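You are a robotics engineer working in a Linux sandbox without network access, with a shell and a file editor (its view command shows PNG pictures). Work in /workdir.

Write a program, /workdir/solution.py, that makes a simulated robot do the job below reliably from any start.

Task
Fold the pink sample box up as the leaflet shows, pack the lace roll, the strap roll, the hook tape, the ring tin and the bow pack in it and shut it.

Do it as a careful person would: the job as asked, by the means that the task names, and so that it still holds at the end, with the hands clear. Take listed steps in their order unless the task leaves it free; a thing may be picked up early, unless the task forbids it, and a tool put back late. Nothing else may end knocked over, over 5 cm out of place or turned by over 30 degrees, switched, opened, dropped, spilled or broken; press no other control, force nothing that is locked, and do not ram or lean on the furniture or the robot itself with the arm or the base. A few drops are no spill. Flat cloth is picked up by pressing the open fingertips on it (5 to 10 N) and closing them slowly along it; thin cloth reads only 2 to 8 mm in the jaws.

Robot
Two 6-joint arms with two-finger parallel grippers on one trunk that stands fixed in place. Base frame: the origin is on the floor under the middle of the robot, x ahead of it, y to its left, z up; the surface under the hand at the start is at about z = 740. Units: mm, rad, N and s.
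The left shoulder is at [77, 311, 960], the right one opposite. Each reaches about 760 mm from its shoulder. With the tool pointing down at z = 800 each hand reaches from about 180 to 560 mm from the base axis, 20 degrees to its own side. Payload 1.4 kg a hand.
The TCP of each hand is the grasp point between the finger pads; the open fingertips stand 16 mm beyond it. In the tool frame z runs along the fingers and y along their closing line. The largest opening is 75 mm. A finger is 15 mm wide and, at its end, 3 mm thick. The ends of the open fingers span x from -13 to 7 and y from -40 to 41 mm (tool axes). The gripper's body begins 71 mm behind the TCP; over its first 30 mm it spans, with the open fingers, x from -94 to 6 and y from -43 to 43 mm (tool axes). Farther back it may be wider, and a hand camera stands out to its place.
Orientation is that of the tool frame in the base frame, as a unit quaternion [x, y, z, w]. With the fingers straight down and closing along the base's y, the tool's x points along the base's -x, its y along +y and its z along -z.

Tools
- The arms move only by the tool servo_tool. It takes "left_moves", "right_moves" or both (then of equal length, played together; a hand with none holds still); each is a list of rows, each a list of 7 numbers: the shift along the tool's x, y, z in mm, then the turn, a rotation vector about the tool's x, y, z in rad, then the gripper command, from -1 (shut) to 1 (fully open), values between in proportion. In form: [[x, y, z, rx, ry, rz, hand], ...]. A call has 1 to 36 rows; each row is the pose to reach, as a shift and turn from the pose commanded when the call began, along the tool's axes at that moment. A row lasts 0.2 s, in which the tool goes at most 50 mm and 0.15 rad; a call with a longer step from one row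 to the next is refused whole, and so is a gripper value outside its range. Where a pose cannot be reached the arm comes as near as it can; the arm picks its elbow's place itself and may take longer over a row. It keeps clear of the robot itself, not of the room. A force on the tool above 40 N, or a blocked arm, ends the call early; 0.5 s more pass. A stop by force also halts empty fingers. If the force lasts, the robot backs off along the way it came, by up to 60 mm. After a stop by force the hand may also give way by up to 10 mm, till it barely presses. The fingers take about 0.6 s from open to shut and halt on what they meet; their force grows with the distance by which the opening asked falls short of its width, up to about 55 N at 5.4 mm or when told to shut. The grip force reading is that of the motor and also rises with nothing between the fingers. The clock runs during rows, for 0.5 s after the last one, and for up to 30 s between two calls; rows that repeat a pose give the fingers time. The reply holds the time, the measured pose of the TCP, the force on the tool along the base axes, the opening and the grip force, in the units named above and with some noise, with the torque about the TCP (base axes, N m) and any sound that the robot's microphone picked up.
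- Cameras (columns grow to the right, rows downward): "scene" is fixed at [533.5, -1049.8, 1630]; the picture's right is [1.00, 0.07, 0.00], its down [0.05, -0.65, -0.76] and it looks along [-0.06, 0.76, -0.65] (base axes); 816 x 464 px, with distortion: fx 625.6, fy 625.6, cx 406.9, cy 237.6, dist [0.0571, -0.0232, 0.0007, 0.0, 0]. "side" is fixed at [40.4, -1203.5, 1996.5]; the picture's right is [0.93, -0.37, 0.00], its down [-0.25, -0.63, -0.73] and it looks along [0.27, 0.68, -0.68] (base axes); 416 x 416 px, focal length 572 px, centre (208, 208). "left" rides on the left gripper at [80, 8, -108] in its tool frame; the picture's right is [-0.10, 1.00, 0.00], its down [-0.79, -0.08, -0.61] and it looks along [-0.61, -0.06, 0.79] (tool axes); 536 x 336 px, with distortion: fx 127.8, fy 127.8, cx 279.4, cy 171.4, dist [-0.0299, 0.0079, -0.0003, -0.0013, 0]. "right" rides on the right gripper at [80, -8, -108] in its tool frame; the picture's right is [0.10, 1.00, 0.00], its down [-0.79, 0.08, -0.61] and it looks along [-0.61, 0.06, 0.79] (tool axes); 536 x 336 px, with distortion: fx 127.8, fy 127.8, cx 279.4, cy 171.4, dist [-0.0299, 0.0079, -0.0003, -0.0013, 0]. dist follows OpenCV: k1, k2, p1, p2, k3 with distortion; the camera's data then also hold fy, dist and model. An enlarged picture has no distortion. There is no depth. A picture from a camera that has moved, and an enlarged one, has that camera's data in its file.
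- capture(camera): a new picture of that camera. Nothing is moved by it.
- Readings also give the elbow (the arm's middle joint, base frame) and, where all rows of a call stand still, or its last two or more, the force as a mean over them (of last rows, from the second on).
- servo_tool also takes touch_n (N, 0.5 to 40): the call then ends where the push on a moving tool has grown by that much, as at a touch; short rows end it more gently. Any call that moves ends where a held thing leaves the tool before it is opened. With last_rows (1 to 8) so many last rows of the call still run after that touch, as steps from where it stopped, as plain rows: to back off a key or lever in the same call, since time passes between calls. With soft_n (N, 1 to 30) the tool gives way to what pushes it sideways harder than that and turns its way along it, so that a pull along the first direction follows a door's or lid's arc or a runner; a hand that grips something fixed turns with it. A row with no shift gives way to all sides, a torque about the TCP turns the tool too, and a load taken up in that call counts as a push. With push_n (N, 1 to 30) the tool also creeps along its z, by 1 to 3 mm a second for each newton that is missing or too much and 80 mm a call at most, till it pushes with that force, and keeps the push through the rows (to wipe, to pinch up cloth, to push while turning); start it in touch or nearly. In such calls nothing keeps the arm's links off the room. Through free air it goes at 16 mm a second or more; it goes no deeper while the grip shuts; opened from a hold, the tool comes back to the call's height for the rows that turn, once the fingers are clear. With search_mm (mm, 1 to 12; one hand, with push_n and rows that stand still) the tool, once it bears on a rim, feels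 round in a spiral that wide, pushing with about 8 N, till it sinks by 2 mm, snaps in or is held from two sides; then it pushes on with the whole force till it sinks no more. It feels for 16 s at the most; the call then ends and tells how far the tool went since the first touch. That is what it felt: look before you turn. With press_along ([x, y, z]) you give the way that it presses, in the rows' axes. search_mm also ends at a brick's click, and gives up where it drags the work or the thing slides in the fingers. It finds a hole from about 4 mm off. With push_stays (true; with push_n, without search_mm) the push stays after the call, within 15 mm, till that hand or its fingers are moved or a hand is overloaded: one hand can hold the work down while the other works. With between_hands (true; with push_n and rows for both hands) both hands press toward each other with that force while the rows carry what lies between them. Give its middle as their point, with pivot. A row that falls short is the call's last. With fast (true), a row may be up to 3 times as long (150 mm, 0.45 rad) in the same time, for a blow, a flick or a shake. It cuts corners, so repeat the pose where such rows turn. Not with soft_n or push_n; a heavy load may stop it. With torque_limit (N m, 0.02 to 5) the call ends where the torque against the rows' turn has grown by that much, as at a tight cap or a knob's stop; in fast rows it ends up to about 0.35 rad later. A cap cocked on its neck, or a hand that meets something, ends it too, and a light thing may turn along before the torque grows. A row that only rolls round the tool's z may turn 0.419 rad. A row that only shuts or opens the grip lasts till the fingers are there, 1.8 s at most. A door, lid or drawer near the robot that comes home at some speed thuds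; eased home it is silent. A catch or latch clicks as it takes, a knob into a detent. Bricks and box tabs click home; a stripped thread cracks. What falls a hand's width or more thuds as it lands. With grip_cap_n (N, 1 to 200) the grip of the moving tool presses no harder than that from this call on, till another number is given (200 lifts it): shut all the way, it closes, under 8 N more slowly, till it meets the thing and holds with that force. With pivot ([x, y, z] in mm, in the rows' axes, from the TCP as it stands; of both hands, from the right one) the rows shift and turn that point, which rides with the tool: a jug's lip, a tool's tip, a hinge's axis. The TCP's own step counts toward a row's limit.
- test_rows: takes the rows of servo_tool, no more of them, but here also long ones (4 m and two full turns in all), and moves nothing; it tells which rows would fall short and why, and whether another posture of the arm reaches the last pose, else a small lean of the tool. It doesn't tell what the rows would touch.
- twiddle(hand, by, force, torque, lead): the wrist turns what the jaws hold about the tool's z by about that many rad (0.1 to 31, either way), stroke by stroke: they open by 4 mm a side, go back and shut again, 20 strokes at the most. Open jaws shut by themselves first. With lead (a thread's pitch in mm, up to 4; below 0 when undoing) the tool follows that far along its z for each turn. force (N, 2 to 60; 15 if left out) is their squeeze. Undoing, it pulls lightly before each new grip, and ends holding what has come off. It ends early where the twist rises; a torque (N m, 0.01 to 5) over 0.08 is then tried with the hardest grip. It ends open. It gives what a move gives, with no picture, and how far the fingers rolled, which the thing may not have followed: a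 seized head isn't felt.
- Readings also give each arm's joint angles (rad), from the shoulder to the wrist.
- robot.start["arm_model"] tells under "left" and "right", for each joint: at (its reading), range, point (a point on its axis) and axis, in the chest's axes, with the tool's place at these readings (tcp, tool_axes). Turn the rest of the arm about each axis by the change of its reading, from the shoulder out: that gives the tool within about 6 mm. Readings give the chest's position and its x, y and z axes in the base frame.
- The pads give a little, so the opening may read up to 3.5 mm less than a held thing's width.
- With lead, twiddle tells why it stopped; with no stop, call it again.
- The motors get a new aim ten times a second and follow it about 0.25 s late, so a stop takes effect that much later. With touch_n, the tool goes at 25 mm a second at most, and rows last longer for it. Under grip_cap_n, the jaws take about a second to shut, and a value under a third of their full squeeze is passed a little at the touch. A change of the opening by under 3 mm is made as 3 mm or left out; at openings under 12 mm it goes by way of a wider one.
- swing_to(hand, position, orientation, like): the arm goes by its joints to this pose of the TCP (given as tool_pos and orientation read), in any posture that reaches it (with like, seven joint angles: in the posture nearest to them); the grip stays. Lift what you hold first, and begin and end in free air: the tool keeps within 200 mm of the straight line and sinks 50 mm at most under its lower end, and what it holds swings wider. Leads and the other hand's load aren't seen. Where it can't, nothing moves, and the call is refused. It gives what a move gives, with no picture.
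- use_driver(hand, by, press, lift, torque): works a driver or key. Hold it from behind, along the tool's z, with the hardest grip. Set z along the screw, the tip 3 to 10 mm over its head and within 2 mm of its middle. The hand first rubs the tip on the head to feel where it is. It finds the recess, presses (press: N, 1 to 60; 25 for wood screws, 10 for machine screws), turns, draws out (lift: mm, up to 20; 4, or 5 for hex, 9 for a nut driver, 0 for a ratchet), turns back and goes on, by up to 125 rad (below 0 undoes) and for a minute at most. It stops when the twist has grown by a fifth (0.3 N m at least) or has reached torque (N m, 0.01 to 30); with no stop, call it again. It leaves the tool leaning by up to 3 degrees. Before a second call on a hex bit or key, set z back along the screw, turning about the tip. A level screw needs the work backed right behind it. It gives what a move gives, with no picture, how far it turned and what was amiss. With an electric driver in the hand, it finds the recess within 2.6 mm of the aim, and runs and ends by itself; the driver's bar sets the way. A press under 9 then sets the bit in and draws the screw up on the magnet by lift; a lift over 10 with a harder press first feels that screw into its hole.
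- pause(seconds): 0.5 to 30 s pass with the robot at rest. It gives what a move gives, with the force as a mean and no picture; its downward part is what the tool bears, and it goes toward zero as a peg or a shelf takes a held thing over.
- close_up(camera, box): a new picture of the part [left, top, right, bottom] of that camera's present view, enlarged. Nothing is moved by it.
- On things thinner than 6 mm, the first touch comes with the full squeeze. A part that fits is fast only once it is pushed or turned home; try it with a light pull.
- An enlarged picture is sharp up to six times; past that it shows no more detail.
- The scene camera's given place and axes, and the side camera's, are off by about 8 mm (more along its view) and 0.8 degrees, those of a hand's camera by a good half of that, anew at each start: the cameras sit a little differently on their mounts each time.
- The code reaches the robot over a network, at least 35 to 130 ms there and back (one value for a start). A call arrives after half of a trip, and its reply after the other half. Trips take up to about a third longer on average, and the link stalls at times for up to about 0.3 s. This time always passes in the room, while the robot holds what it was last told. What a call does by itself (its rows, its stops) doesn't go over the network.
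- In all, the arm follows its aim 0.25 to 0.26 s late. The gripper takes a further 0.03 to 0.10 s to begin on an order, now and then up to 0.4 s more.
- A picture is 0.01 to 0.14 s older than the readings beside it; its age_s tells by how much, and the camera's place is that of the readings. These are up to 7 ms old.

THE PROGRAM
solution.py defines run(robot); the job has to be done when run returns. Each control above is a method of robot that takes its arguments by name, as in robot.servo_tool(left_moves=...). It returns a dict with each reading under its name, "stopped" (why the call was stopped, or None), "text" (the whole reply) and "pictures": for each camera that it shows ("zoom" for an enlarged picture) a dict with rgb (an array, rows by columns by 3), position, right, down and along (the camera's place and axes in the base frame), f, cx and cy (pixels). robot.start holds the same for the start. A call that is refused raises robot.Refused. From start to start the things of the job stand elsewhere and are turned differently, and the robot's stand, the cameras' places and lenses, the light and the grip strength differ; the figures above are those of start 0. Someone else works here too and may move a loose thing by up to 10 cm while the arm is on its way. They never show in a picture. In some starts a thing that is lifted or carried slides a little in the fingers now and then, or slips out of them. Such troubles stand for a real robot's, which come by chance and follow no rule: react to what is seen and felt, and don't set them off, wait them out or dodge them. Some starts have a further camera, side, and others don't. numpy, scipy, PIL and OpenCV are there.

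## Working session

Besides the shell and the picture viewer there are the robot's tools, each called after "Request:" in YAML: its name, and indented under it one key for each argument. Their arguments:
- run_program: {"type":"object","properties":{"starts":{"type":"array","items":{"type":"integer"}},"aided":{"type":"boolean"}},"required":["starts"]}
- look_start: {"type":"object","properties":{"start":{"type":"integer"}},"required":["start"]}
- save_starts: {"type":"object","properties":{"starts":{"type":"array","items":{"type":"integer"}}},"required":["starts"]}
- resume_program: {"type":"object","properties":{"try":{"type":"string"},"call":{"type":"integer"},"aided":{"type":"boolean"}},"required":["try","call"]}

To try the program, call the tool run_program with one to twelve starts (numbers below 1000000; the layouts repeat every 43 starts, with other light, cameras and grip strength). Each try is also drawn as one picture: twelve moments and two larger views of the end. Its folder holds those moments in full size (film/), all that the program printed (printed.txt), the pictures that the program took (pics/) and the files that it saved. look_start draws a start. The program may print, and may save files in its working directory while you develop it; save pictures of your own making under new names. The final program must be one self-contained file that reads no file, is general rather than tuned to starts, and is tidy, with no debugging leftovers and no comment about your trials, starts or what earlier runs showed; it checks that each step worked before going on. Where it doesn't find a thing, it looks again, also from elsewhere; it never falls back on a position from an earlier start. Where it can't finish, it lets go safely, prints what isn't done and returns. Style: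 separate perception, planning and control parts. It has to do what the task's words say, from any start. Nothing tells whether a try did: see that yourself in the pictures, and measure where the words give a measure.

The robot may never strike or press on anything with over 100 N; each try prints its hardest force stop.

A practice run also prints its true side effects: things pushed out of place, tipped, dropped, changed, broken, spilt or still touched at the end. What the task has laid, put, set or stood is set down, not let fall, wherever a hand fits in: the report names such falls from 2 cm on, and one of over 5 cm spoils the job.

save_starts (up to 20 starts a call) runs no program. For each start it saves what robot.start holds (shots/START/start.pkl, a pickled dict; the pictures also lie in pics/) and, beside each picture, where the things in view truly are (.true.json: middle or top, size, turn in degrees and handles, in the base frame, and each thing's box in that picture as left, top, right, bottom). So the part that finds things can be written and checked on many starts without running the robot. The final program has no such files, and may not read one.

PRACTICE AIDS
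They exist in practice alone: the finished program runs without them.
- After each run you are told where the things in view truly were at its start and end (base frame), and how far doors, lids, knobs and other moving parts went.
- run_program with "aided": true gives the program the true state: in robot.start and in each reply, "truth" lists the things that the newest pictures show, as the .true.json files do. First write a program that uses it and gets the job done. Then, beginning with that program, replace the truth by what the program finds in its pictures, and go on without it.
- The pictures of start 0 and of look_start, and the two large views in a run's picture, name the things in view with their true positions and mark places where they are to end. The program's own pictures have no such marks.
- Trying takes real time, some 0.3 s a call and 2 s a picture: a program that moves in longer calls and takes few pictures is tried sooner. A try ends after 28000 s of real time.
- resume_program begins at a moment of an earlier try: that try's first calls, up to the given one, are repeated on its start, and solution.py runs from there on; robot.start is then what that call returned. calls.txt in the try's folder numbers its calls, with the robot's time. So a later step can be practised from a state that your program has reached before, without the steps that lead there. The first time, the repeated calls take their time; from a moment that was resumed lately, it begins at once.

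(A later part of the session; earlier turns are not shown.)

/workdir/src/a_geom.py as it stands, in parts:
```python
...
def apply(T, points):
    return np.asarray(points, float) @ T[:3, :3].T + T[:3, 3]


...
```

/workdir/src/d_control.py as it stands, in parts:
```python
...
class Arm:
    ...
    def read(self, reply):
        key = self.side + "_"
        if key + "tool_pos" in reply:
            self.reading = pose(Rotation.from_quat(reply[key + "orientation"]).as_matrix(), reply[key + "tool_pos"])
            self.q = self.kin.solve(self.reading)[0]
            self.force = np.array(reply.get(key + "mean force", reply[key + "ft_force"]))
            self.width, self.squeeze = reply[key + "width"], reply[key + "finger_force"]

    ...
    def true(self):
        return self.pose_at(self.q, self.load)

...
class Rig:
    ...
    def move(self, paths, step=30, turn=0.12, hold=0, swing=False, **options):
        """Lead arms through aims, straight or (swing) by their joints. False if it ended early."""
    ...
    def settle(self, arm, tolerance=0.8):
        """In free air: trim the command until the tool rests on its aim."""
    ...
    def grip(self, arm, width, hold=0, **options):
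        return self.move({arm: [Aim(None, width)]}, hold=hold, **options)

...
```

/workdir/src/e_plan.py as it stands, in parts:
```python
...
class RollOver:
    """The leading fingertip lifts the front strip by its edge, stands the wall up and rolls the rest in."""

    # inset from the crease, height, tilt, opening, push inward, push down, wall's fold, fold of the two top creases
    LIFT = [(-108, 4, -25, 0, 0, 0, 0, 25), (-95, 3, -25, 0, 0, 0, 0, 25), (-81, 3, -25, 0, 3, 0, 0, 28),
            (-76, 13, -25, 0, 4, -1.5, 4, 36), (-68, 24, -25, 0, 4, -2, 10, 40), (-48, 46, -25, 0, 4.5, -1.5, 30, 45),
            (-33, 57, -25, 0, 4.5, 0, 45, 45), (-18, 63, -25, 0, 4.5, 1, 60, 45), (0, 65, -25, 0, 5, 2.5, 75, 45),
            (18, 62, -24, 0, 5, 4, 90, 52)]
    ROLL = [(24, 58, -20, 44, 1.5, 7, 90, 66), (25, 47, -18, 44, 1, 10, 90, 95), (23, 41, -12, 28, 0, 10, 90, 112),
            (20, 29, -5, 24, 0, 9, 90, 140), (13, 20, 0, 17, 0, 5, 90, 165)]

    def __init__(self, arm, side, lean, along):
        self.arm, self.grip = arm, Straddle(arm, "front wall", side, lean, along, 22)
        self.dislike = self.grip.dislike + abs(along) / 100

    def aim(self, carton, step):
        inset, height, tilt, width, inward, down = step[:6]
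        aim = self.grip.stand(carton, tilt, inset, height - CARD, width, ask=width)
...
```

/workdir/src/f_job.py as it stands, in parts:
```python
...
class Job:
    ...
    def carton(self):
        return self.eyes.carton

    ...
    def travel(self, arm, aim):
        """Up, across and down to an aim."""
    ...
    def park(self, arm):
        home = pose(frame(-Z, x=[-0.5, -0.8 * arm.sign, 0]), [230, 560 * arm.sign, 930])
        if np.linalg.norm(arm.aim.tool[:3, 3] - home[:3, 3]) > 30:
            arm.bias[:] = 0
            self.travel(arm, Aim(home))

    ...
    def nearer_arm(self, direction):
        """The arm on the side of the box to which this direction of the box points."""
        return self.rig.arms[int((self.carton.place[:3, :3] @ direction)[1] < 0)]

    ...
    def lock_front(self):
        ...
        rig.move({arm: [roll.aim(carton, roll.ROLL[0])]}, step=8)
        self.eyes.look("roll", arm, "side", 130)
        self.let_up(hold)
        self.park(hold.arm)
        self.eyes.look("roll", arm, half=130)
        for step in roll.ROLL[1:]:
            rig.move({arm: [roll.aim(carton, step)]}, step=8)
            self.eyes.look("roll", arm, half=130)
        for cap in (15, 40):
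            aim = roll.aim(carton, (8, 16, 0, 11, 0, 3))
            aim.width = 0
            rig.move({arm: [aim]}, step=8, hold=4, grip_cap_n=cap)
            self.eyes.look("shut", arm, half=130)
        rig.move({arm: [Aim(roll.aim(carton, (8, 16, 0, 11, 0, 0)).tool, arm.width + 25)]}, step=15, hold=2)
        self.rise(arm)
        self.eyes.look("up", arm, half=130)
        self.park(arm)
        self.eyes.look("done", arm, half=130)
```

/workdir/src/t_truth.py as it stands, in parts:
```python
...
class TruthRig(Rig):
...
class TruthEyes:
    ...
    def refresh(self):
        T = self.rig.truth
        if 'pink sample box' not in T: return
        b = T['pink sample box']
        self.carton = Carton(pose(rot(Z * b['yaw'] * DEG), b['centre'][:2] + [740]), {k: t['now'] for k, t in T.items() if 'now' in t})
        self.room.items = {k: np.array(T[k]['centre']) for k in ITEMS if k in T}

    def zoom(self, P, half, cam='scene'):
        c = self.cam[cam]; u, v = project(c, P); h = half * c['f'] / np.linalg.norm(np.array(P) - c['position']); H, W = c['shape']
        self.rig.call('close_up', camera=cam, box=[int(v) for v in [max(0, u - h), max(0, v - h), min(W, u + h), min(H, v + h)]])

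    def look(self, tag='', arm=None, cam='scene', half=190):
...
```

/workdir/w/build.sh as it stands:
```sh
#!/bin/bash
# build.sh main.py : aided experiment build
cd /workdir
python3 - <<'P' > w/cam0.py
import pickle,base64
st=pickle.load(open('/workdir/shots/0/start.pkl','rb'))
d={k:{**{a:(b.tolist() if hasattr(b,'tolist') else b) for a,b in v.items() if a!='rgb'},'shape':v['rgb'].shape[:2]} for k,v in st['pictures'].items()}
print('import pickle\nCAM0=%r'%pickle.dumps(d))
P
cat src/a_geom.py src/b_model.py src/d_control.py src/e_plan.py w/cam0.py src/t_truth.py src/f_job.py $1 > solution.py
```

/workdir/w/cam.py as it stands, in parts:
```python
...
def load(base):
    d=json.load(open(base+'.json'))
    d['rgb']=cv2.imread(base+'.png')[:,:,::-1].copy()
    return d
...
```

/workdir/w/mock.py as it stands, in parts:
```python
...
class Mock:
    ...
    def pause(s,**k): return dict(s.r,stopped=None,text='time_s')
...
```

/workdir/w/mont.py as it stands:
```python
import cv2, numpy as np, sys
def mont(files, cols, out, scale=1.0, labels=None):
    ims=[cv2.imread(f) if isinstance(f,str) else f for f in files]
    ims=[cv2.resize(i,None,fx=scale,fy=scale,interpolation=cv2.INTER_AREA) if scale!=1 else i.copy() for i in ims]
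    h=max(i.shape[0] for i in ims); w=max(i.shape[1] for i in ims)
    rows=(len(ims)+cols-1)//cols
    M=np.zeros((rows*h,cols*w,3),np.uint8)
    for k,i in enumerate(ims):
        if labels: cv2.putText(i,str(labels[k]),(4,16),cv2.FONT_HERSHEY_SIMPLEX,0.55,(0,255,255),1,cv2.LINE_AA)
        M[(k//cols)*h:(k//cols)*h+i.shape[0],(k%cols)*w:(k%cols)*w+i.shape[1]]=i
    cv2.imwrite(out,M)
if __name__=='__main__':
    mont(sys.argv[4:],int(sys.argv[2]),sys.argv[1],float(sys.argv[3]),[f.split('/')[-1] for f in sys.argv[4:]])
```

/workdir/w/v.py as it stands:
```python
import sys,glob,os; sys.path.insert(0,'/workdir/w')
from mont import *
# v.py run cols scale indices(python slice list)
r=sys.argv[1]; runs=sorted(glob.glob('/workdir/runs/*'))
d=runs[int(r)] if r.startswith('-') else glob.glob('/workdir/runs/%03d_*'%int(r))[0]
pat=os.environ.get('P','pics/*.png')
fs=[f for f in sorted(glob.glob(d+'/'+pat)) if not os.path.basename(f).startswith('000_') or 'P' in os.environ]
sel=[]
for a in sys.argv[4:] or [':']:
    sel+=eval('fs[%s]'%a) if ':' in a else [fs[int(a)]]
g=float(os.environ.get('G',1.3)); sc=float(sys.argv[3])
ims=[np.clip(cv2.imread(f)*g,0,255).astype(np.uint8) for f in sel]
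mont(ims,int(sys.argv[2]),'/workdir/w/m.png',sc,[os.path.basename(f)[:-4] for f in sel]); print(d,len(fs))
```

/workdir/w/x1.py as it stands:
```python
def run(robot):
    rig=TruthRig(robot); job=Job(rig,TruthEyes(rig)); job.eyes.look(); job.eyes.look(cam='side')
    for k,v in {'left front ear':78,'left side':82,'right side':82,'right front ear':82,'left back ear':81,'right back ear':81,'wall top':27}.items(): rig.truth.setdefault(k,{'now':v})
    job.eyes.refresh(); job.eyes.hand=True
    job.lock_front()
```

Request:
resume_program:
  try: "034_start0"
  call: 265
  aided: true

```text
start 0: the program ran to its end; ended at 527 s after 55 calls; force stops 0; side effects: none; picture: runs/035_start0/film.png
truly, at the start (base frame, mm): pink sample box middle [466.0, 69.0, 741.0], turned -167.0 degrees; lace roll middle [466.0, 343.0, 752.0], turned 137.0 degrees; pink sample box inside top [467.0, 67.0, 743.0], turned -167.0 degrees; strap roll middle [613.0, 293.0, 749.0], turned 169.0 degrees; hook tape middle [696.0, -281.0, 754.0], turned 41.0 degrees; ring tin middle [546.0, -323.0, 750.0], turned -33.0 degrees; bow pack middle [530.0, -407.0, 751.0], turned -65.0 degrees; pink sample box right lid wing middle [400.0, -158.0, 741.0], turned to 0.0 degrees (shut 90.0, open 0.0); pink sample box right back ear middle [368.0, -60.0, 741.0], turned to 0.0 degrees (shut 90.0, open 0.0); pink sample box lid middle [511.0, -130.0, 741.0], turned to 0.0 degrees (shut 90.0, open 0.0); pink sample box lid flap middle [532.0, -222.0, 741.0], turned to 0.0 degrees (shut 90.0, open 0.0); pink sample box back wall middle [489.0, -33.0, 741.0], turned to -0.0 degrees (shut 90.0, open 0.0); pink sample box right side middle [345.0, 41.0, 741.0], turned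 to 0.0 degrees (shut 90.0, open 0.0); pink sample box inner wall middle [432.0, 220.0, 741.0], turned to 0.0 degrees (shut 90.0, open 0.0); pink sample box left lid wing middle [623.0, -107.0, 741.0], turned to 0.0 degrees (shut 90.0, open 0.0); pink sample box wall top middle [438.0, 196.0, 741.0], turned to -0.0 degrees (shut 90.0, open 0.0)
truly, at the end (base frame, mm): pink sample box middle [388.0, 15.0, 742.0], turned 179.0 degrees; lace roll middle [466.0, 343.0, 752.0], turned 137.0 degrees; pink sample box inside top [388.0, 13.0, 743.0], turned 179.0 degrees; strap roll middle [613.0, 293.0, 749.0], turned 169.0 degrees; hook tape middle [696.0, -281.0, 754.0], turned 41.0 degrees; ring tin middle [546.0, -323.0, 750.0], turned -33.0 degrees; bow pack middle [530.0, -407.0, 751.0], turned -65.0 degrees; pink sample box lid flap middle [380.0, -283.0, 742.0], turned to 0.0 degrees (shut 90.0, open 0.0); pink sample box right lid wing middle [268.0, -188.0, 742.0], turned to 0.0 degrees (shut 90.0, open 0.0); pink sample box lid middle [382.0, -188.0, 741.0], turned to 0.0 degrees (shut 90.0, open 0.0)
truly, parts that move: pink sample box right lid wing turns from 90 (shut) to 0 (open) degrees: 0 at the start, 0 to 0 on the way, 0 at the end; pink sample box right back ear turns from 90 (shut) to 0 (open) degrees: 0 at the start, 0 to 80.6 on the way, 79.8 at the end; pink sample box lid turns from 90 (shut) to 0 (open) degrees: 0 at the start, 0 to 0 on the way, 0 at the end; pink sample box lid flap turns from 90 (shut) to 0 (open) degrees: 0 at the start, 0 to 0 on the way, 0 at the end; pink sample box back wall turns from 90 (shut) to 0 (open) degrees: -0 at the start, -0.1 to -0 on the way, 0 at the end; pink sample box right side turns from 90 (shut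) to 0 (open) degrees: 0 at the start, 0 to 90.5 on the way, 82.5 at the end; pink sample box inner wall turns from 90 (shut) to 0 (open) degrees: 0 at the start, -1.1 to 73.4 on the way, 37.5 at the end; pink sample box left lid wing turns from 90 (shut) to 0 (open) degrees: 0 at the start, 0 to 0 on the way, 0 at the end
plan front wall 1.4 left {'grip': <<run_path>.Straddle object at 0x7f09519e0d70>}
plan front wall 1.4 right {'spot': (0, 35), 'turn': 330, 'lean': 12, 'tilt': -25, 'press': 20, 'width': 0}
17 lift [   2. -143.   33.] F[ 0. -3. -0.] w0.0/12 rs=82 rfe=81 rbe=80 ls=82 lfe=72 lbe=80 fw=6 wt=55 iw=9 | box 390 10 741 179 
20 lift [  2. -55.  64.] F[-0. -3.  5.] w0.0/13 rs=81 rfe=99 lfe=104 fw=92 wt=49 iw=8 | box 390 10 741 179 
23 roll [ -0. -49.  62.] F[1. 1. 6.] w43.9/2 rfe=100 lfe=102 fw=88 wt=62 iw=11 | box 390 10 741 179 
29 roll [ -0. -50.  61.] F[-0.  0.  7.] w43.9/2 rs=82 rfe=98 ls=81 lfe=100 fw=86 wt=66 | box 390 10 741 179 
32 roll [ -1. -50.  45.] F[1. 1. 8.] w44.1/2 rs=90 rfe=92 ls=90 lfe=93 fw=81 wt=93 iw=14 | box 390 10 741 179 
35 roll [ -0. -53.  42.] F[-0.  0. 10.] w36.3/8 rfe=91 lfe=91 wt=89 iw=23 | box 390 12 741 179 
38 roll [ -0. -57.  34.] F[ 1. -1. 10.] w31.0/6 rfe=89 lfe=89 fw=84 wt=77 iw=53 | box 390 12 741 179 
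41 roll [ -1. -64.  21.] F[2. 0. 4.] w22.1/5 rs=89 rfe=90 ls=89 lfe=90 fw=88 wt=92 iw=65 | box 390 12 741 179 
44 shut [ -1. -68.  20.] F[-2.  2.  4.] w19.1/13 rs=90 ls=90 fw=89 wt=93 iw=66 | box 390 12 741 179 
47 shut [ -1. -68.  20.] F[-0.  0.  4.] w17.8/32 rs=89 ls=89 fw=90 wt=88 iw=73 | box 390 12 741 179 
51 up [ -0. -74.  87.] F[ 2. -1. -1.] w42.9/0 rs=82 rfe=82 ls=82 lfe=80 fw=49 wt=52 iw=38 | box 388 15 742 179 
55 done [ 169. -541.  173.] F[-0.  1.  0.] w42.9/0  | box 388 15 742 179
```

```bash
cd /workdir; python3 w/v.py 35 4 0.48 '-16:'
```

```text
/workdir/runs/035_start0 28
```

View /workdir/w/m.png

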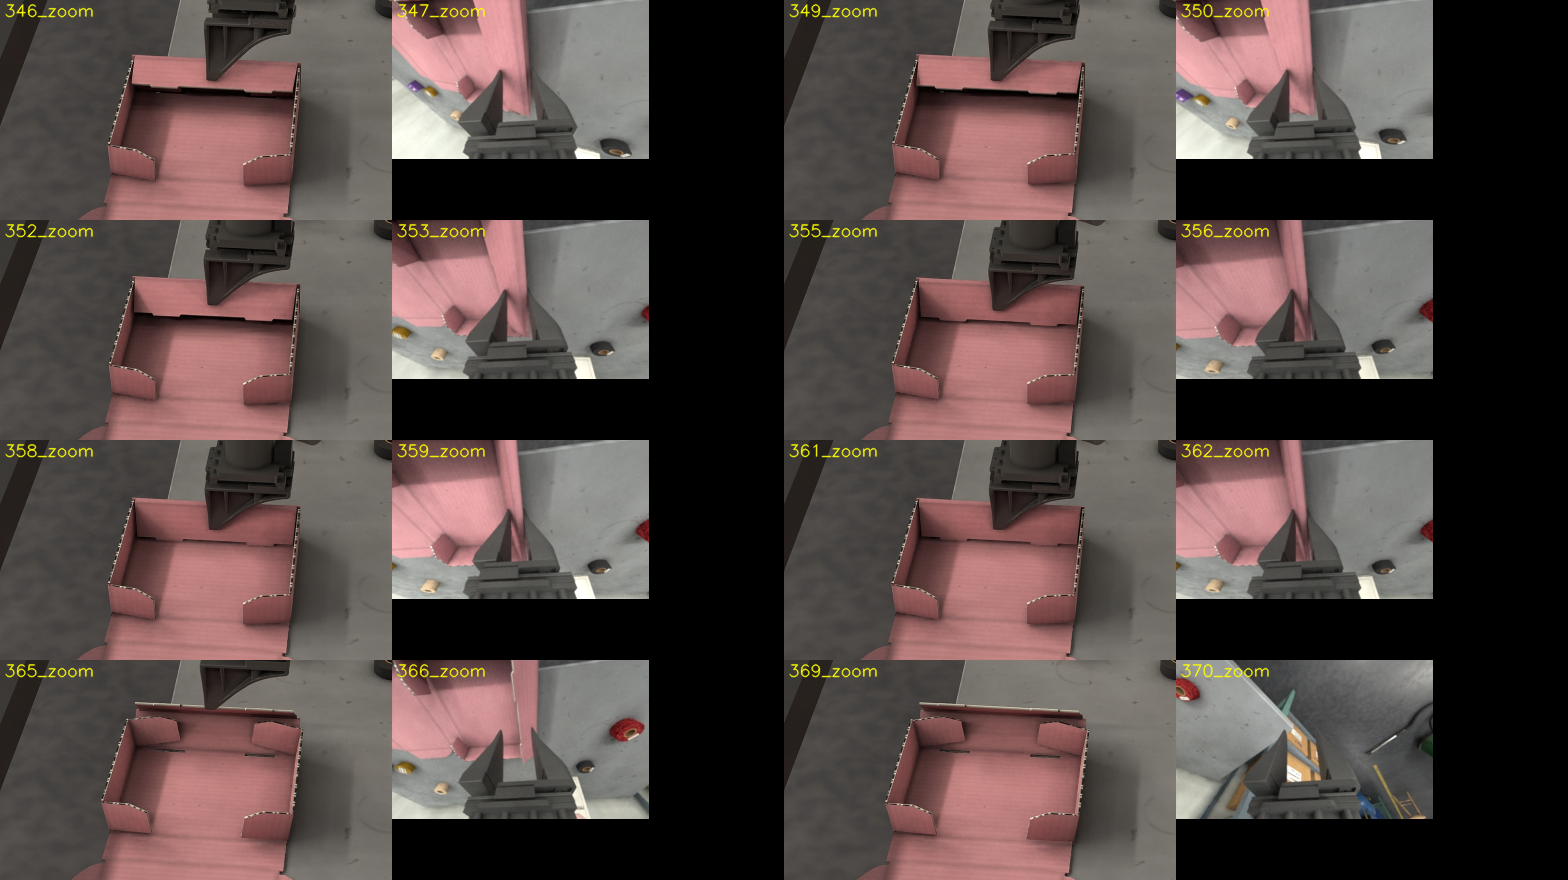

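```bash
cd /workdir; python3 - <<'E'
p='src/e_plan.py'; s=open(p).read()
s=s.replace('(20, 29, -5, 24, 0, 9, 90, 140), (13, 20, 0, 17, 0, 5, 90, 165)]','(21, 27, -5, 25, 0, 9, 90, 140), (20, 12, 0, 23, 0, 5, 90, 160), (20, 8, 0, 23, 0, 3, 90, 160)]')
open(p,'w').write(s)
p='src/f_job.py'; s=open(p).read()
s=s.replace('''        for cap in (15, 40):
            aim = roll.aim(carton, (8, 16, 0, 11, 0, 3))''','''        for cap in (20, 30, 40, 200):
            if arm.width < 14:
                break
            aim = roll.aim(carton, (12, 8, 0, 15, 0, 1))''')
s=s.replace("(8, 16, 0, 11, 0, 0)","(8, 10, 0, 11, 0, 0)")
open(p,'w').write(s)
E
w/build.sh w/x1.py
```

```text
(no output)
```

Request:
resume_program:
  try: "034_start0"
  call: 265
  aided: true

```text
start 0: the program ran to its end; ended at 529 s after 61 calls; force stops 0; side effects: none; picture: runs/036_start0/film.png
truly, at the start (base frame, mm): pink sample box middle [466.0, 69.0, 741.0], turned -167.0 degrees; lace roll middle [466.0, 343.0, 752.0], turned 137.0 degrees; pink sample box inside top [467.0, 67.0, 743.0], turned -167.0 degrees; strap roll middle [613.0, 293.0, 749.0], turned 169.0 degrees; hook tape middle [696.0, -281.0, 754.0], turned 41.0 degrees; ring tin middle [546.0, -323.0, 750.0], turned -33.0 degrees; bow pack middle [530.0, -407.0, 751.0], turned -65.0 degrees; pink sample box right lid wing middle [400.0, -158.0, 741.0], turned to 0.0 degrees (shut 90.0, open 0.0); pink sample box right back ear middle [368.0, -60.0, 741.0], turned to 0.0 degrees (shut 90.0, open 0.0); pink sample box lid middle [511.0, -130.0, 741.0], turned to 0.0 degrees (shut 90.0, open 0.0); pink sample box lid flap middle [532.0, -222.0, 741.0], turned to 0.0 degrees (shut 90.0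, open 0.0); pink sample box back wall middle [489.0, -33.0, 741.0], turned to -0.0 degrees (shut 90.0, open 0.0); pink sample box right side middle [345.0, 41.0, 741.0], turned to 0.0 degrees (shut 90.0, open 0.0); pink sample box inner wall middle [432.0, 220.0, 741.0], turned to 0.0 degrees (shut 90.0, open 0.0); pink sample box left lid wing middle [623.0, -107.0, 741.0], turned to 0.0 degrees (shut 90.0, open 0.0); pink sample box wall top middle [438.0, 196.0, 741.0], turned to -0.0 degrees (shut 90.0, open 0.0)
truly, at the end (base frame, mm): pink sample box middle [390.0, 6.0, 742.0], turned 178.0 degrees; lace roll middle [466.0, 343.0, 752.0], turned 137.0 degrees; pink sample box inside top [390.0, 5.0, 743.0], turned 178.0 degrees; strap roll middle [613.0, 293.0, 749.0], turned 169.0 degrees; hook tape middle [696.0, -281.0, 754.0], turned 41.0 degrees; ring tin middle [546.0, -323.0, 750.0], turned -33.0 degrees; bow pack middle [530.0, -407.0, 751.0], turned -65.0 degrees; pink sample box lid flap middle [381.0, -291.0, 742.0], turned to 0.0 degrees (shut 90.0, open 0.0); pink sample box right lid wing middle [269.0, -196.0, 742.0], turned to 0.0 degrees (shut 90.0, open 0.0); pink sample box lid middle [384.0, -197.0, 741.0], turned to 0.0 degrees (shut 90.0, open 0.0)
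truly, parts that move: pink sample box right lid wing turns from 90 (shut) to 0 (open) degrees: 0 at the start, 0 to 0 on the way, 0 at the end; pink sample box right back ear turns from 90 (shut) to 0 (open) degrees: 0 at the start, 0 to 79.8 on the way, 79.8 at the end; pink sample box lid turns from 90 (shut) to 0 (open) degrees: 0 at the start, 0 to 0 on the way, 0 at the end; pink sample box lid flap turns from 90 (shut) to 0 (open) degrees: 0 at the start, 0 to 0 on the way, 0 at the end; pink sample box back wall turns from 90 (shut) to 0 (open) degrees: -0 at the start, -0 to -0 on the way, 0 at the end; pink sample box right side turns from 90 (shut) to 0 (open) degrees: 0 at the start, 0 to 90.3 on the way, 88.1 at the end; pink sample box inner wall turns from 90 (shut) to 0 (open) degrees: 0 at the start, -0.3 to 106 on the way, 106 at the end; pink sample box left lid wing turns from 90 (shut) to 0 (open) degrees: 0 at the start, 0 to 0 on the way, 0 at the end
plan front wall 1.4 left {'grip': <<run_path>.Straddle object at 0x7f35f6de0d70>}
plan front wall 1.4 right {'spot': (0, 35), 'turn': 330, 'lean': 12, 'tilt': -25, 'press': 20, 'width': 0}
17 lift [   2. -143.   35.] F[-2. -4. -1.] w0.0/13 rs=82 rfe=81 rbe=80 ls=82 lfe=72 lbe=80 fw=7 wt=54 iw=9 | box 390 10 741 179 
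20 lift [  2. -55.  64.] F[ 2. -3.  2.] w0.0/13 rs=80 rfe=102 lfe=104 fw=92 wt=49 iw=7 | box 390 10 741 179 
23 roll [ -1. -48.  62.] F[-1.  1.  7.] w43.9/1 rs=81 rfe=100 lfe=102 fw=88 wt=62 iw=11 | box 390 10 741 179 
29 roll [ -1. -50.  61.] F[-1.  1.  6.] w43.9/1 rs=82 rfe=98 ls=81 lfe=100 fw=85 wt=66 | box 390 10 741 179 
32 roll [ -1. -50.  45.] F[1. 0. 8.] w44.1/2 rs=90 rfe=92 ls=90 lfe=92 fw=80 wt=93 iw=14 | box 390 10 741 179 
35 roll [ -1. -56.  42.] F[2. 1. 8.] w36.8/8 rfe=90 lfe=90 wt=87 iw=26 | box 390 11 741 179 
38 roll [  1. -56.  22.] F[-4.  2.  5.] w26.4/1 rs=89 ls=89 fw=88 wt=93 iw=56 | box 390 14 741 179 
41 roll [  0. -59.  16.] F[-4.  0.  4.] w22.9/3 rs=90 ls=90 fw=89 wt=97 iw=60 | box 389 15 741 179 
44 roll [  1. -59.  15.] F[ 0. -1.  6.] w22.8/2  | box 389 15 741 179 
47 shut [  1. -64.  15.] F[-1.  0.  3.] w21.4/16 wt=96 iw=63 | box 389 14 741 179 
50 shut [  2. -65.  16.] F[ 1. -1.  3.] w18.4/26 rs=89 ls=89 wt=85 iw=78 | box 390 12 742 178 
53 shut [  0. -69.  17.] F[ 0. -1.  3.] w12.4/30 rs=88 ls=88 wt=71 iw=103 | box 390 7 742 178 
57 up [  4. -83.  87.] F[ 3. -2. -2.] w37.6/0 fw=90 wt=70 iw=106 | box 390 6 742 178 
61 done [ 181. -548.  172.] F[ 2.  4. -3.] w37.6/0  | box 390 6 742 178
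```

```bash
cd /workdir; grep -n NOTE runs/036_start0/printed.txt; python3 w/v.py 36 2 0.9 '-6:-4' -2 -4; cat runs/036_start0/calls.txt | tail -12
```

```text
/workdir/runs/036_start0 32
315 520.1 s close_up
316 521.8 s servo_tool
317 521.9 s close_up
318 521.9 s close_up
319 523.1 s servo_tool
320 524.2 s servo_tool
321 524.3 s close_up
322 524.3 s close_up
323 528.3 s servo_tool
324 529.3 s servo_tool
325 529.3 s close_up
326 529.4 s close_up
```

View /workdir/w/m.png

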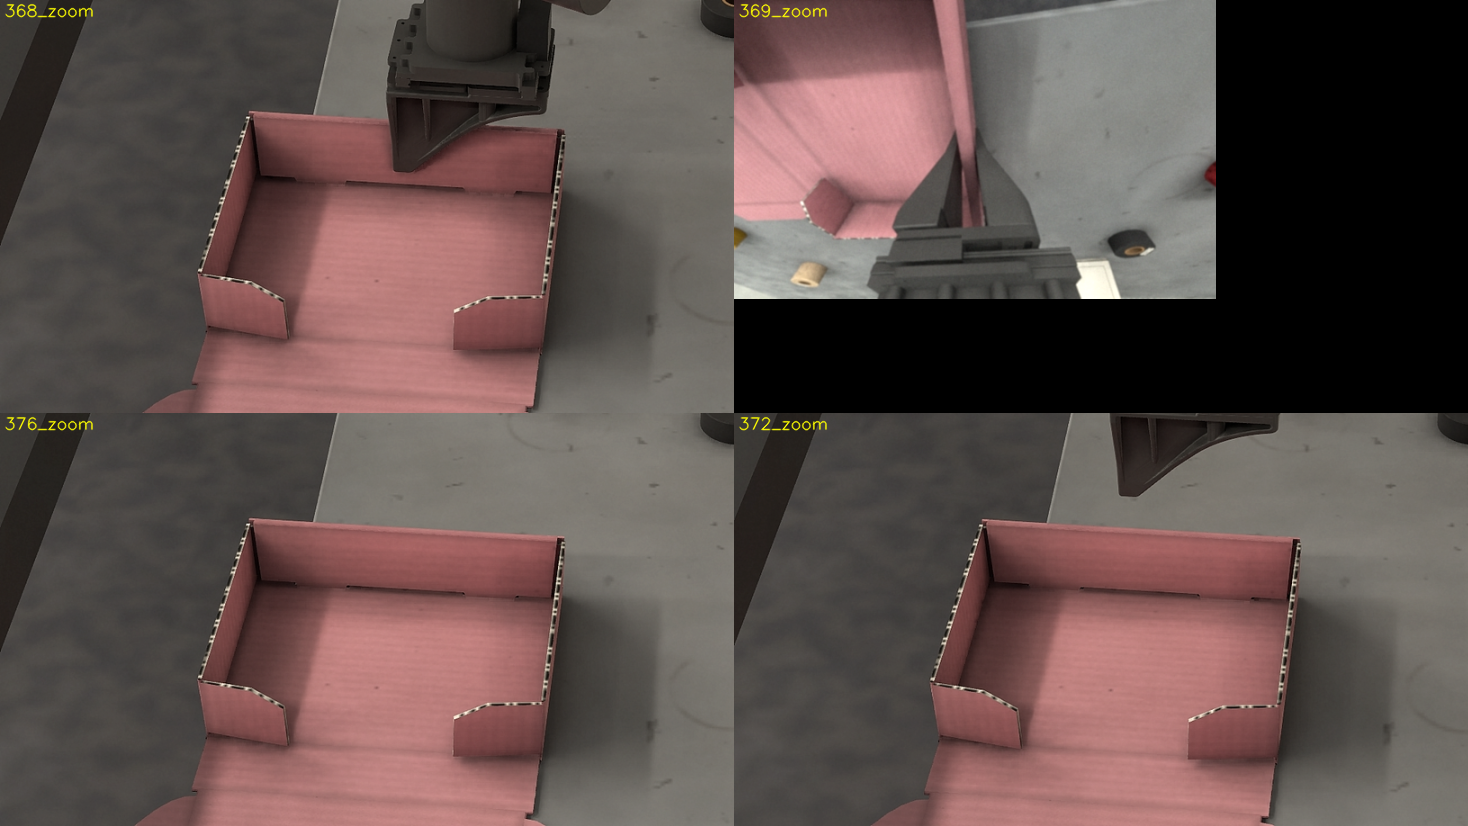

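```bash
cd /workdir; cat > w/x2.py <<'E'
def run(robot):
    rig=TruthRig(robot); job=Job(rig,TruthEyes(rig)); job.eyes.look(); job.eyes.look(cam='side')
    job.eyes.refresh(); job.eyes.hand=True
    arm = job.nearer_arm(-Y); carton=job.carton
    roll=RollOver(arm,1,0,0)
    job.travel(arm, roll.aim(carton,(18,60,0,30,0,0))); rig.settle(arm)
    rig.move({arm:[roll.aim(carton,(18,8,0,30,0,0))]},step=15,hold=1)
    for cap in (10,20,30,40,200):
        rig.grip(arm,0,hold=4,grip_cap_n=cap); job.eyes.look('shut',arm,half=130)
    rig.move({arm:[roll.aim(carton,(18,8,0,30,0,0))]},step=15,hold=2)
    rig.move({arm:[roll.aim(carton,(18,60,0,30,0,0))]},step=15,hold=2); job.eyes.look('up',arm,half=130)
    rig.move({arm:[roll.aim(carton,(3,60,0,0,0,0))]},step=15,hold=3); rig.settle(arm)
    for f in (5,10,15,22):
        rig.move({arm:[roll.aim(carton,(3,48,0,0,0,f))]},step=8,hold=2); job.eyes.look('press',arm,half=130)
    rig.move({arm:[roll.aim(carton,(3,70,0,0,0,0))]},step=15,hold=2)
    job.park(arm); job.eyes.look('done',arm,half=130)
E
w/build.sh w/x2.py
```

```text
(no output)
```

Request:
resume_program:
  try: "036_start0"
  call: 326
  aided: true

```text
start 0: the program ran to its end; ended at 570 s after 47 calls; force stops 0; side effects: none; picture: runs/037_start0/film.png
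truly, at the start (base frame, mm): pink sample box middle [466.0, 69.0, 741.0], turned -167.0 degrees; lace roll middle [466.0, 343.0, 752.0], turned 137.0 degrees; pink sample box inside top [467.0, 67.0, 743.0], turned -167.0 degrees; strap roll middle [613.0, 293.0, 749.0], turned 169.0 degrees; hook tape middle [696.0, -281.0, 754.0], turned 41.0 degrees; ring tin middle [546.0, -323.0, 750.0], turned -33.0 degrees; bow pack middle [530.0, -407.0, 751.0], turned -65.0 degrees; pink sample box right lid wing middle [400.0, -158.0, 741.0], turned to 0.0 degrees (shut 90.0, open 0.0); pink sample box right back ear middle [368.0, -60.0, 741.0], turned to 0.0 degrees (shut 90.0, open 0.0); pink sample box lid middle [511.0, -130.0, 741.0], turned to 0.0 degrees (shut 90.0, open 0.0); pink sample box lid flap middle [532.0, -222.0, 741.0], turned to 0.0 degrees (shut 90.0, open 0.0); pink sample box back wall middle [489.0, -33.0, 741.0], turned to -0.0 degrees (shut 90.0, open 0.0); pink sample box right side middle [345.0, 41.0, 741.0], turned to 0.0 degrees (shut 90.0, open 0.0); pink sample box inner wall middle [432.0, 220.0, 741.0], turned to 0.0 degrees (shut 90.0, open 0.0); pink sample box left lid wing middle [623.0, -107.0, 741.0], turned to 0.0 degrees (shut 90.0, open 0.0); pink sample box wall top middle [438.0, 196.0, 741.0], turned to -0.0 degrees (shut 90.0, open 0.0)
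truly, at the end (base frame, mm): pink sample box middle [390.0, 7.0, 742.0], turned 178.0 degrees; lace roll middle [466.0, 343.0, 752.0], turned 137.0 degrees; pink sample box inside top [390.0, 5.0, 743.0], turned 178.0 degrees; strap roll middle [613.0, 293.0, 749.0], turned 169.0 degrees; hook tape middle [696.0, -281.0, 754.0], turned 41.0 degrees; ring tin middle [546.0, -323.0, 750.0], turned -33.0 degrees; bow pack middle [530.0, -407.0, 751.0], turned -65.0 degrees; pink sample box lid flap middle [378.0, -291.0, 742.0], turned to 0.0 degrees (shut 90.0, open 0.0); pink sample box right lid wing middle [267.0, -194.0, 742.0], turned to 0.0 degrees (shut 90.0, open 0.0); pink sample box lid middle [382.0, -196.0, 741.0], turned to 0.0 degrees (shut 90.0, open 0.0)
truly, parts that move: pink sample box right lid wing turns from 90 (shut) to 0 (open) degrees: 0 at the start, 0 to 0 on the way, 0 at the end; pink sample box right back ear turns from 90 (shut) to 0 (open) degrees: 0 at the start, 0 to 79.8 on the way, 79.8 at the end; pink sample box lid turns from 90 (shut) to 0 (open) degrees: 0 at the start, 0 to 0 on the way, 0 at the end; pink sample box lid flap turns from 90 (shut) to 0 (open) degrees: 0 at the start, 0 to 0 on the way, 0 at the end; pink sample box back wall turns from 90 (shut) to 0 (open) degrees: -0 at the start, -0 to -0 on the way, 0 at the end; pink sample box right side turns from 90 (shut) to 0 (open) degrees: 0 at the start, 0 to 90.3 on the way, 88.3 at the end; pink sample box inner wall turns from 90 (shut) to 0 (open) degrees: 0 at the start, -0.3 to 109.5 on the way, 107.5 at the end; pink sample box left lid wing turns from 90 (shut) to 0 (open) degrees: 0 at the start, 0 to 0 on the way, 0 at the end
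11 shut [ -0. -62.   7.] F[ 1. -1.  1.] w10.0/10 rs=88 rfe=90 rbe=80 ls=88 lfe=90 lbe=80 fw=90 wt=70 iw=109 | box 390 7 742 178 
14 shut [ -0. -63.   7.] F[-1.  0.  0.] w8.7/26 wt=71 iw=110 | box 390 6 742 178 
17 shut [ -0. -63.   7.] F[-0.  0.  0.] w8.7/26  | box 390 6 742 178 
20 shut [ -0. -62.   7.] F[-2.  1.  0.] w8.5/33  | box 390 7 742 178 
23 shut [ -0. -62.   7.] F[-1.  0.  1.] w8.4/55  | box 390 7 742 178 
27 up [ -0. -63.  59.] F[ 1. -0. -2.] w30.4/0 wt=70 iw=108 | box 390 7 742 178 
32 press [  1. -79.  49.] F[-2.  1.  7.] w0.0/39  | box 390 7 742 178 
35 press [  1. -79.  49.] F[-1.  1. 12.] w0.0/39  | box 390 7 742 178 
38 press [  0. -78.  50.] F[-1.  1. 17.] w0.0/38  | box 390 7 742 178 
41 press [ -1. -78.  50.] F[ 0.  0. 24.] w0.0/38  | box 390 7 742 178 
47 done [ 179. -548.  177.] F[-1. -2.  1.] w0.0/38  | box 390 7 742 178
```

```bash
cd /workdir; cat > w/x2.py <<'E'
def run(robot):
    rig=TruthRig(robot); job=Job(rig,TruthEyes(rig)); job.eyes.look(); job.eyes.look(cam='side')
    c=job.carton
    for x in (-60,60):
        for cam in ('scene','side'):
            job.eyes.zoom(apply(c.place,[x,-75,20]),55,cam)
    for k,t in rig.truth.items():
        if 'wall' in k or 'box' in k or 'inside' in k: print(k,t)
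    r=robot.pause(seconds=0.5); print([k for k in r]); print(r['text'][-300:])
E
w/build.sh w/x2.py; tail -1 runs/037_start0/calls.txt
```

```text
373 569.6 s close_up
```

Request:
resume_program:
  try: "037_start0"
  call: 373
  aided: true

```text
start 0: the program ran to its end; ended at 571 s after 7 calls; force stops 0; side effects: none; picture: runs/038_start0/film.png
truly, at the start (base frame, mm): pink sample box middle [466.0, 69.0, 741.0], turned -167.0 degrees; lace roll middle [466.0, 343.0, 752.0], turned 137.0 degrees; pink sample box inside top [467.0, 67.0, 743.0], turned -167.0 degrees; strap roll middle [613.0, 293.0, 749.0], turned 169.0 degrees; hook tape middle [696.0, -281.0, 754.0], turned 41.0 degrees; ring tin middle [546.0, -323.0, 750.0], turned -33.0 degrees; bow pack middle [530.0, -407.0, 751.0], turned -65.0 degrees; pink sample box right lid wing middle [400.0, -158.0, 741.0], turned to 0.0 degrees (shut 90.0, open 0.0); pink sample box right back ear middle [368.0, -60.0, 741.0], turned to 0.0 degrees (shut 90.0, open 0.0); pink sample box lid middle [511.0, -130.0, 741.0], turned to 0.0 degrees (shut 90.0, open 0.0); pink sample box lid flap middle [532.0, -222.0, 741.0], turned to 0.0 degrees (shut 90.0, open 0.0); pink sample box back wall middle [489.0, -33.0, 741.0], turned to -0.0 degrees (shut 90.0, open 0.0); pink sample box right side middle [345.0, 41.0, 741.0], turned to 0.0 degrees (shut 90.0, open 0.0); pink sample box inner wall middle [432.0, 220.0, 741.0], turned to 0.0 degrees (shut 90.0, open 0.0); pink sample box left lid wing middle [623.0, -107.0, 741.0], turned to 0.0 degrees (shut 90.0, open 0.0); pink sample box wall top middle [438.0, 196.0, 741.0], turned to -0.0 degrees (shut 90.0, open 0.0)
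truly, at the end (base frame, mm): pink sample box middle [390.0, 7.0, 742.0], turned 178.0 degrees; lace roll middle [466.0, 343.0, 752.0], turned 137.0 degrees; pink sample box inside top [390.0, 5.0, 743.0], turned 178.0 degrees; strap roll middle [613.0, 293.0, 749.0], turned 169.0 degrees; hook tape middle [696.0, -281.0, 754.0], turned 41.0 degrees; ring tin middle [546.0, -323.0, 750.0], turned -33.0 degrees; bow pack middle [530.0, -407.0, 751.0], turned -65.0 degrees; pink sample box lid flap middle [378.0, -291.0, 742.0], turned to 0.0 degrees (shut 90.0, open 0.0); pink sample box right lid wing middle [267.0, -194.0, 742.0], turned to 0.0 degrees (shut 90.0, open 0.0); pink sample box lid middle [382.0, -196.0, 741.0], turned to 0.0 degrees (shut 90.0, open 0.0)
truly, parts that move: pink sample box right lid wing turns from 90 (shut) to 0 (open) degrees: 0 at the start, 0 to 0 on the way, 0 at the end; pink sample box right back ear turns from 90 (shut) to 0 (open) degrees: 0 at the start, 0 to 79.8 on the way, 79.8 at the end; pink sample box lid turns from 90 (shut) to 0 (open) degrees: 0 at the start, 0 to 0 on the way, 0 at the end; pink sample box lid flap turns from 90 (shut) to 0 (open) degrees: 0 at the start, 0 to 0 on the way, 0 at the end; pink sample box back wall turns from 90 (shut) to 0 (open) degrees: -0 at the start, -0.1 to 0.1 on the way, -0 at the end; pink sample box right side turns from 90 (shut) to 0 (open) degrees: 0 at the start, 0 to 88.3 on the way, 88.3 at the end; pink sample box inner wall turns from 90 (shut) to 0 (open) degrees: 0 at the start, 0 to 109.5 on the way, 107.5 at the end; pink sample box left lid wing turns from 90 (shut) to 0 (open) degrees: 0 at the start, 0 to 0.1 on the way, 0.1 at the end
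pink sample box {'name': 'pink sample box', 'centre': [390.0, 7.0, 742.0], 'size': [203.0, 163.0, 3.0], 'yaw': 178.0, 'tilt': 0, 'foot_top_z': [740.0, 743.0]}
inside {'name': 'pink sample box inside', 'top': [390.0, 5.0, 743.0], 'size': [176.0, 126.0], 'yaw': 178.0}
['stopped', 'text', 'time_s', 'left_tool_pos', 'left_orientation', 'left_ft_force', 'left_mean force', 'left_ft_torque', 'left_width', 'left_finger_force', 'left_joint angles', 'left_elbow', 'right_tool_pos', 'right_orientation', 'right_ft_force', 'right_mean force', 'right_ft_torque', 'right_width', 'right_finger_force', 'right_joint angles', 'right_elbow', 'chest position', 'chest axes', 'truth', 'pictures']
.24, -0.24, 0.35]
right_ft_torque: [0.05, -0.03, -0.01]
right_width: 0.0
right_finger_force: 0.1
right_joint angles: [-0.939, 0.353, 0.0, 1.611, 1.244, 1.627, 0.089]
right_elbow: [126.0, -389.8, 1208.1]
chest position: [0.0, 0.2, 959.9]
chest axes: [[1.0, 0.0, 0.0], [0.0, 1.0, 0.0], [0.0, 0.0, 1.0]]
```

```bash
cd /workdir; python3 w/v.py 38 2 0.95 '-4:'; ls shots/0 shots/0/pics; python3 -c "
import json
for f in ['scene','right','left']:
    for t in json.load(open('/workdir/shots/0/pics/000_%s.true.json'%f))['things']:
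        if 'inner' in t['name'] or 'top' in t['name'] or 'flap' in t['name']: print(t)
"
```

```text
/workdir/runs/038_start0 7
shots/0:
pics
start.pkl

shots/0/pics:
000_left.json
000_left.png
000_left.true.json
000_right.json
000_right.png
000_right.true.json
000_scene.json
000_scene.png
000_scene.true.json
000_side.json
000_side.png
000_side.true.json
{'name': 'pink sample box lid flap', 'centre': [532.0, -222.0, 741.0], 'handles': [[534.0, -232.0, 741.0]], 'moves': 'turns', 'axis': [-0.98, -0.22, 0.0], 'pivot': [528.0, -204.0, 741.0], 'now': 0.0, 'shut_open': [90.0, 0.0], 'box': [395, 303, 490, 328]}
{'name': 'pink sample box inner wall', 'centre': [432.0, 220.0, 741.0], 'handles': [[429.0, 234.0, 741.0]], 'moves': 'turns', 'axis': [0.98, 0.22, 0.0], 'pivot': [437.0, 199.0, 741.0], 'now': 0.0, 'shut_open': [90.0, 0.0], 'box': [386, 171, 451, 187]}
{'name': 'pink sample box wall top', 'centre': [438.0, 196.0, 741.0], 'moves': 'turns', 'axis': [0.98, 0.22, 0.0], 'pivot': [438.0, 192.0, 741.0], 'now': -0.0, 'shut_open': [90.0, 0.0], 'box': [385, 181, 451, 189]}
{'name': 'pink sample box lid flap', 'centre': [532.0, -222.0, 741.0], 'handles': [[534.0, -232.0, 741.0]], 'moves': 'turns', 'axis': [-0.98, -0.22, 0.0], 'pivot': [528.0, -204.0, 741.0], 'now': 0.0, 'shut_open': [90.0, 0.0], 'box': [249, 149, 271, 191]}
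{'name': 'pink sample box inner wall', 'centre': [432.0, 220.0, 741.0], 'handles': [[429.0, 234.0, 741.0]], 'moves': 'turns', 'axis': [0.98, 0.22, 0.0], 'pivot': [437.0, 199.0, 741.0], 'now': 0.0, 'shut_open': [90.0, 0.0], 'box': [382, 126, 426, 179]}
{'name': 'pink sample box wall top', 'centre': [438.0, 196.0, 741.0], 'moves': 'turns', 'axis': [0.98, 0.22, 0.0], 'pivot': [438.0, 192.0, 741.0], 'now': -0.0, 'shut_open': [90.0, 0.0], 'box': [380, 126, 411, 179]}
{'name': 'pink sample box lid flap', 'centre': [532.0, -222.0, 741.0], 'handles': [[534.0, -232.0, 741.0]], 'moves': 'turns', 'axis': [-0.98, -0.22, 0.0], 'pivot': [528.0, -204.0, 741.0], 'now': 0.0, 'shut_open': [90.0, 0.0], 'box': [45, 177, 113, 213]}
{'name': 'pink sample box inner wall', 'centre': [432.0, 220.0, 741.0], 'handles': [[429.0, 234.0, 741.0]], 'moves': 'turns', 'axis': [0.98, 0.22, 0.0], 'pivot': [437.0, 199.0, 741.0], 'now': 0.0, 'shut_open': [90.0, 0.0], 'box': [149, 131, 209, 189]}
{'name': 'pink sample box wall top', 'centre': [438.0, 196.0, 741.0], 'moves': 'turns', 'axis': [0.98, 0.22, 0.0], 'pivot': [438.0, 192.0, 741.0], 'now': -0.0, 'shut_open': [90.0, 0.0], 'box': [147, 135, 199, 190]}
```

View /workdir/w/m.png

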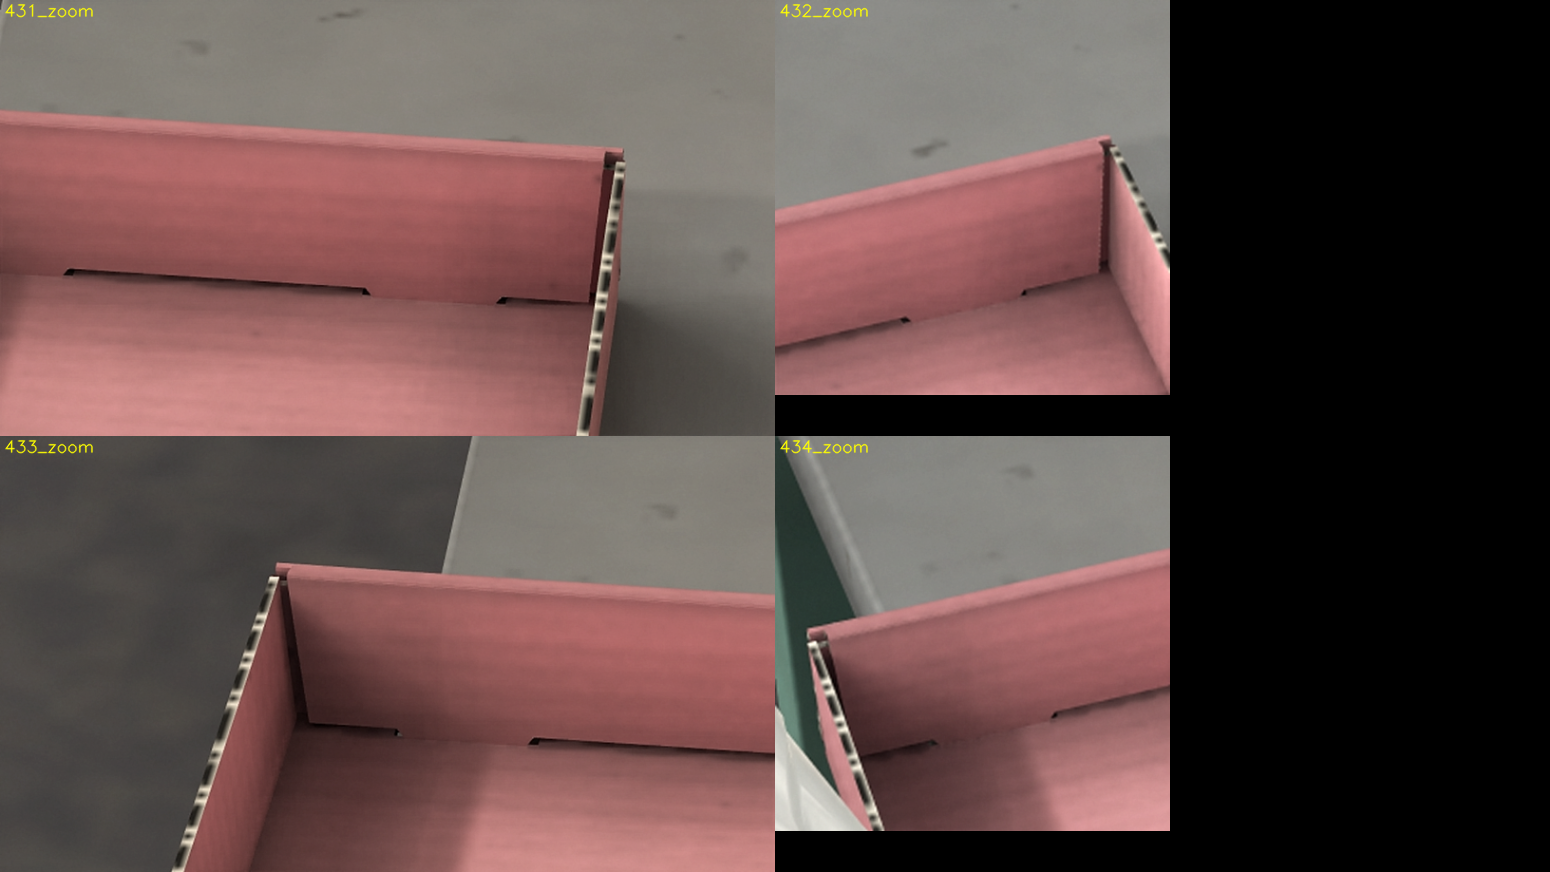

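```bash
cd /workdir; cat > w/x2.py <<'E'
def run(robot):
    rig=TruthRig(robot); job=Job(rig,TruthEyes(rig)); job.eyes.look(); job.eyes.look(cam='side')
    job.eyes.refresh(); job.eyes.hand=True
    arm = job.nearer_arm(-Y); carton=job.carton
    roll=RollOver(arm,1,0,0)
    def rep(tag):
        job.eyes.look(tag,arm,half=110); f=job.carton.folds; print('    ',[f[k] for k in ('front wall','wall top','inner wall')]); return f['wall top']>80
    job.travel(arm, roll.aim(carton,(18,60,0,30,0,0))); rig.settle(arm)
    for cap in (7,10,14):
        rig.move({arm:[roll.aim(carton,(18,24,0,30,0,0))]},step=15,hold=1)
        rig.grip(arm,0,hold=4,grip_cap_n=cap); rep('shut')
        for f in (12,24):
            a=roll.aim(carton,(8,10,0,10,0,f)); a.width=0
            rig.move({arm:[a]},step=8,hold=3); ok=rep('push')
        a=roll.aim(carton,(8,8,0,10,0,0)); a.width=0
        rig.move({arm:[a]},step=15,hold=1)
        rig.grip(arm,30,hold=2)
        if rep('open'): break
    rig.move({arm:[roll.aim(carton,(18,70,0,30,0,0))]},step=15,hold=2)
    job.park(arm); rep('done')
E
w/build.sh w/x2.py
```

```text
(no output)
```

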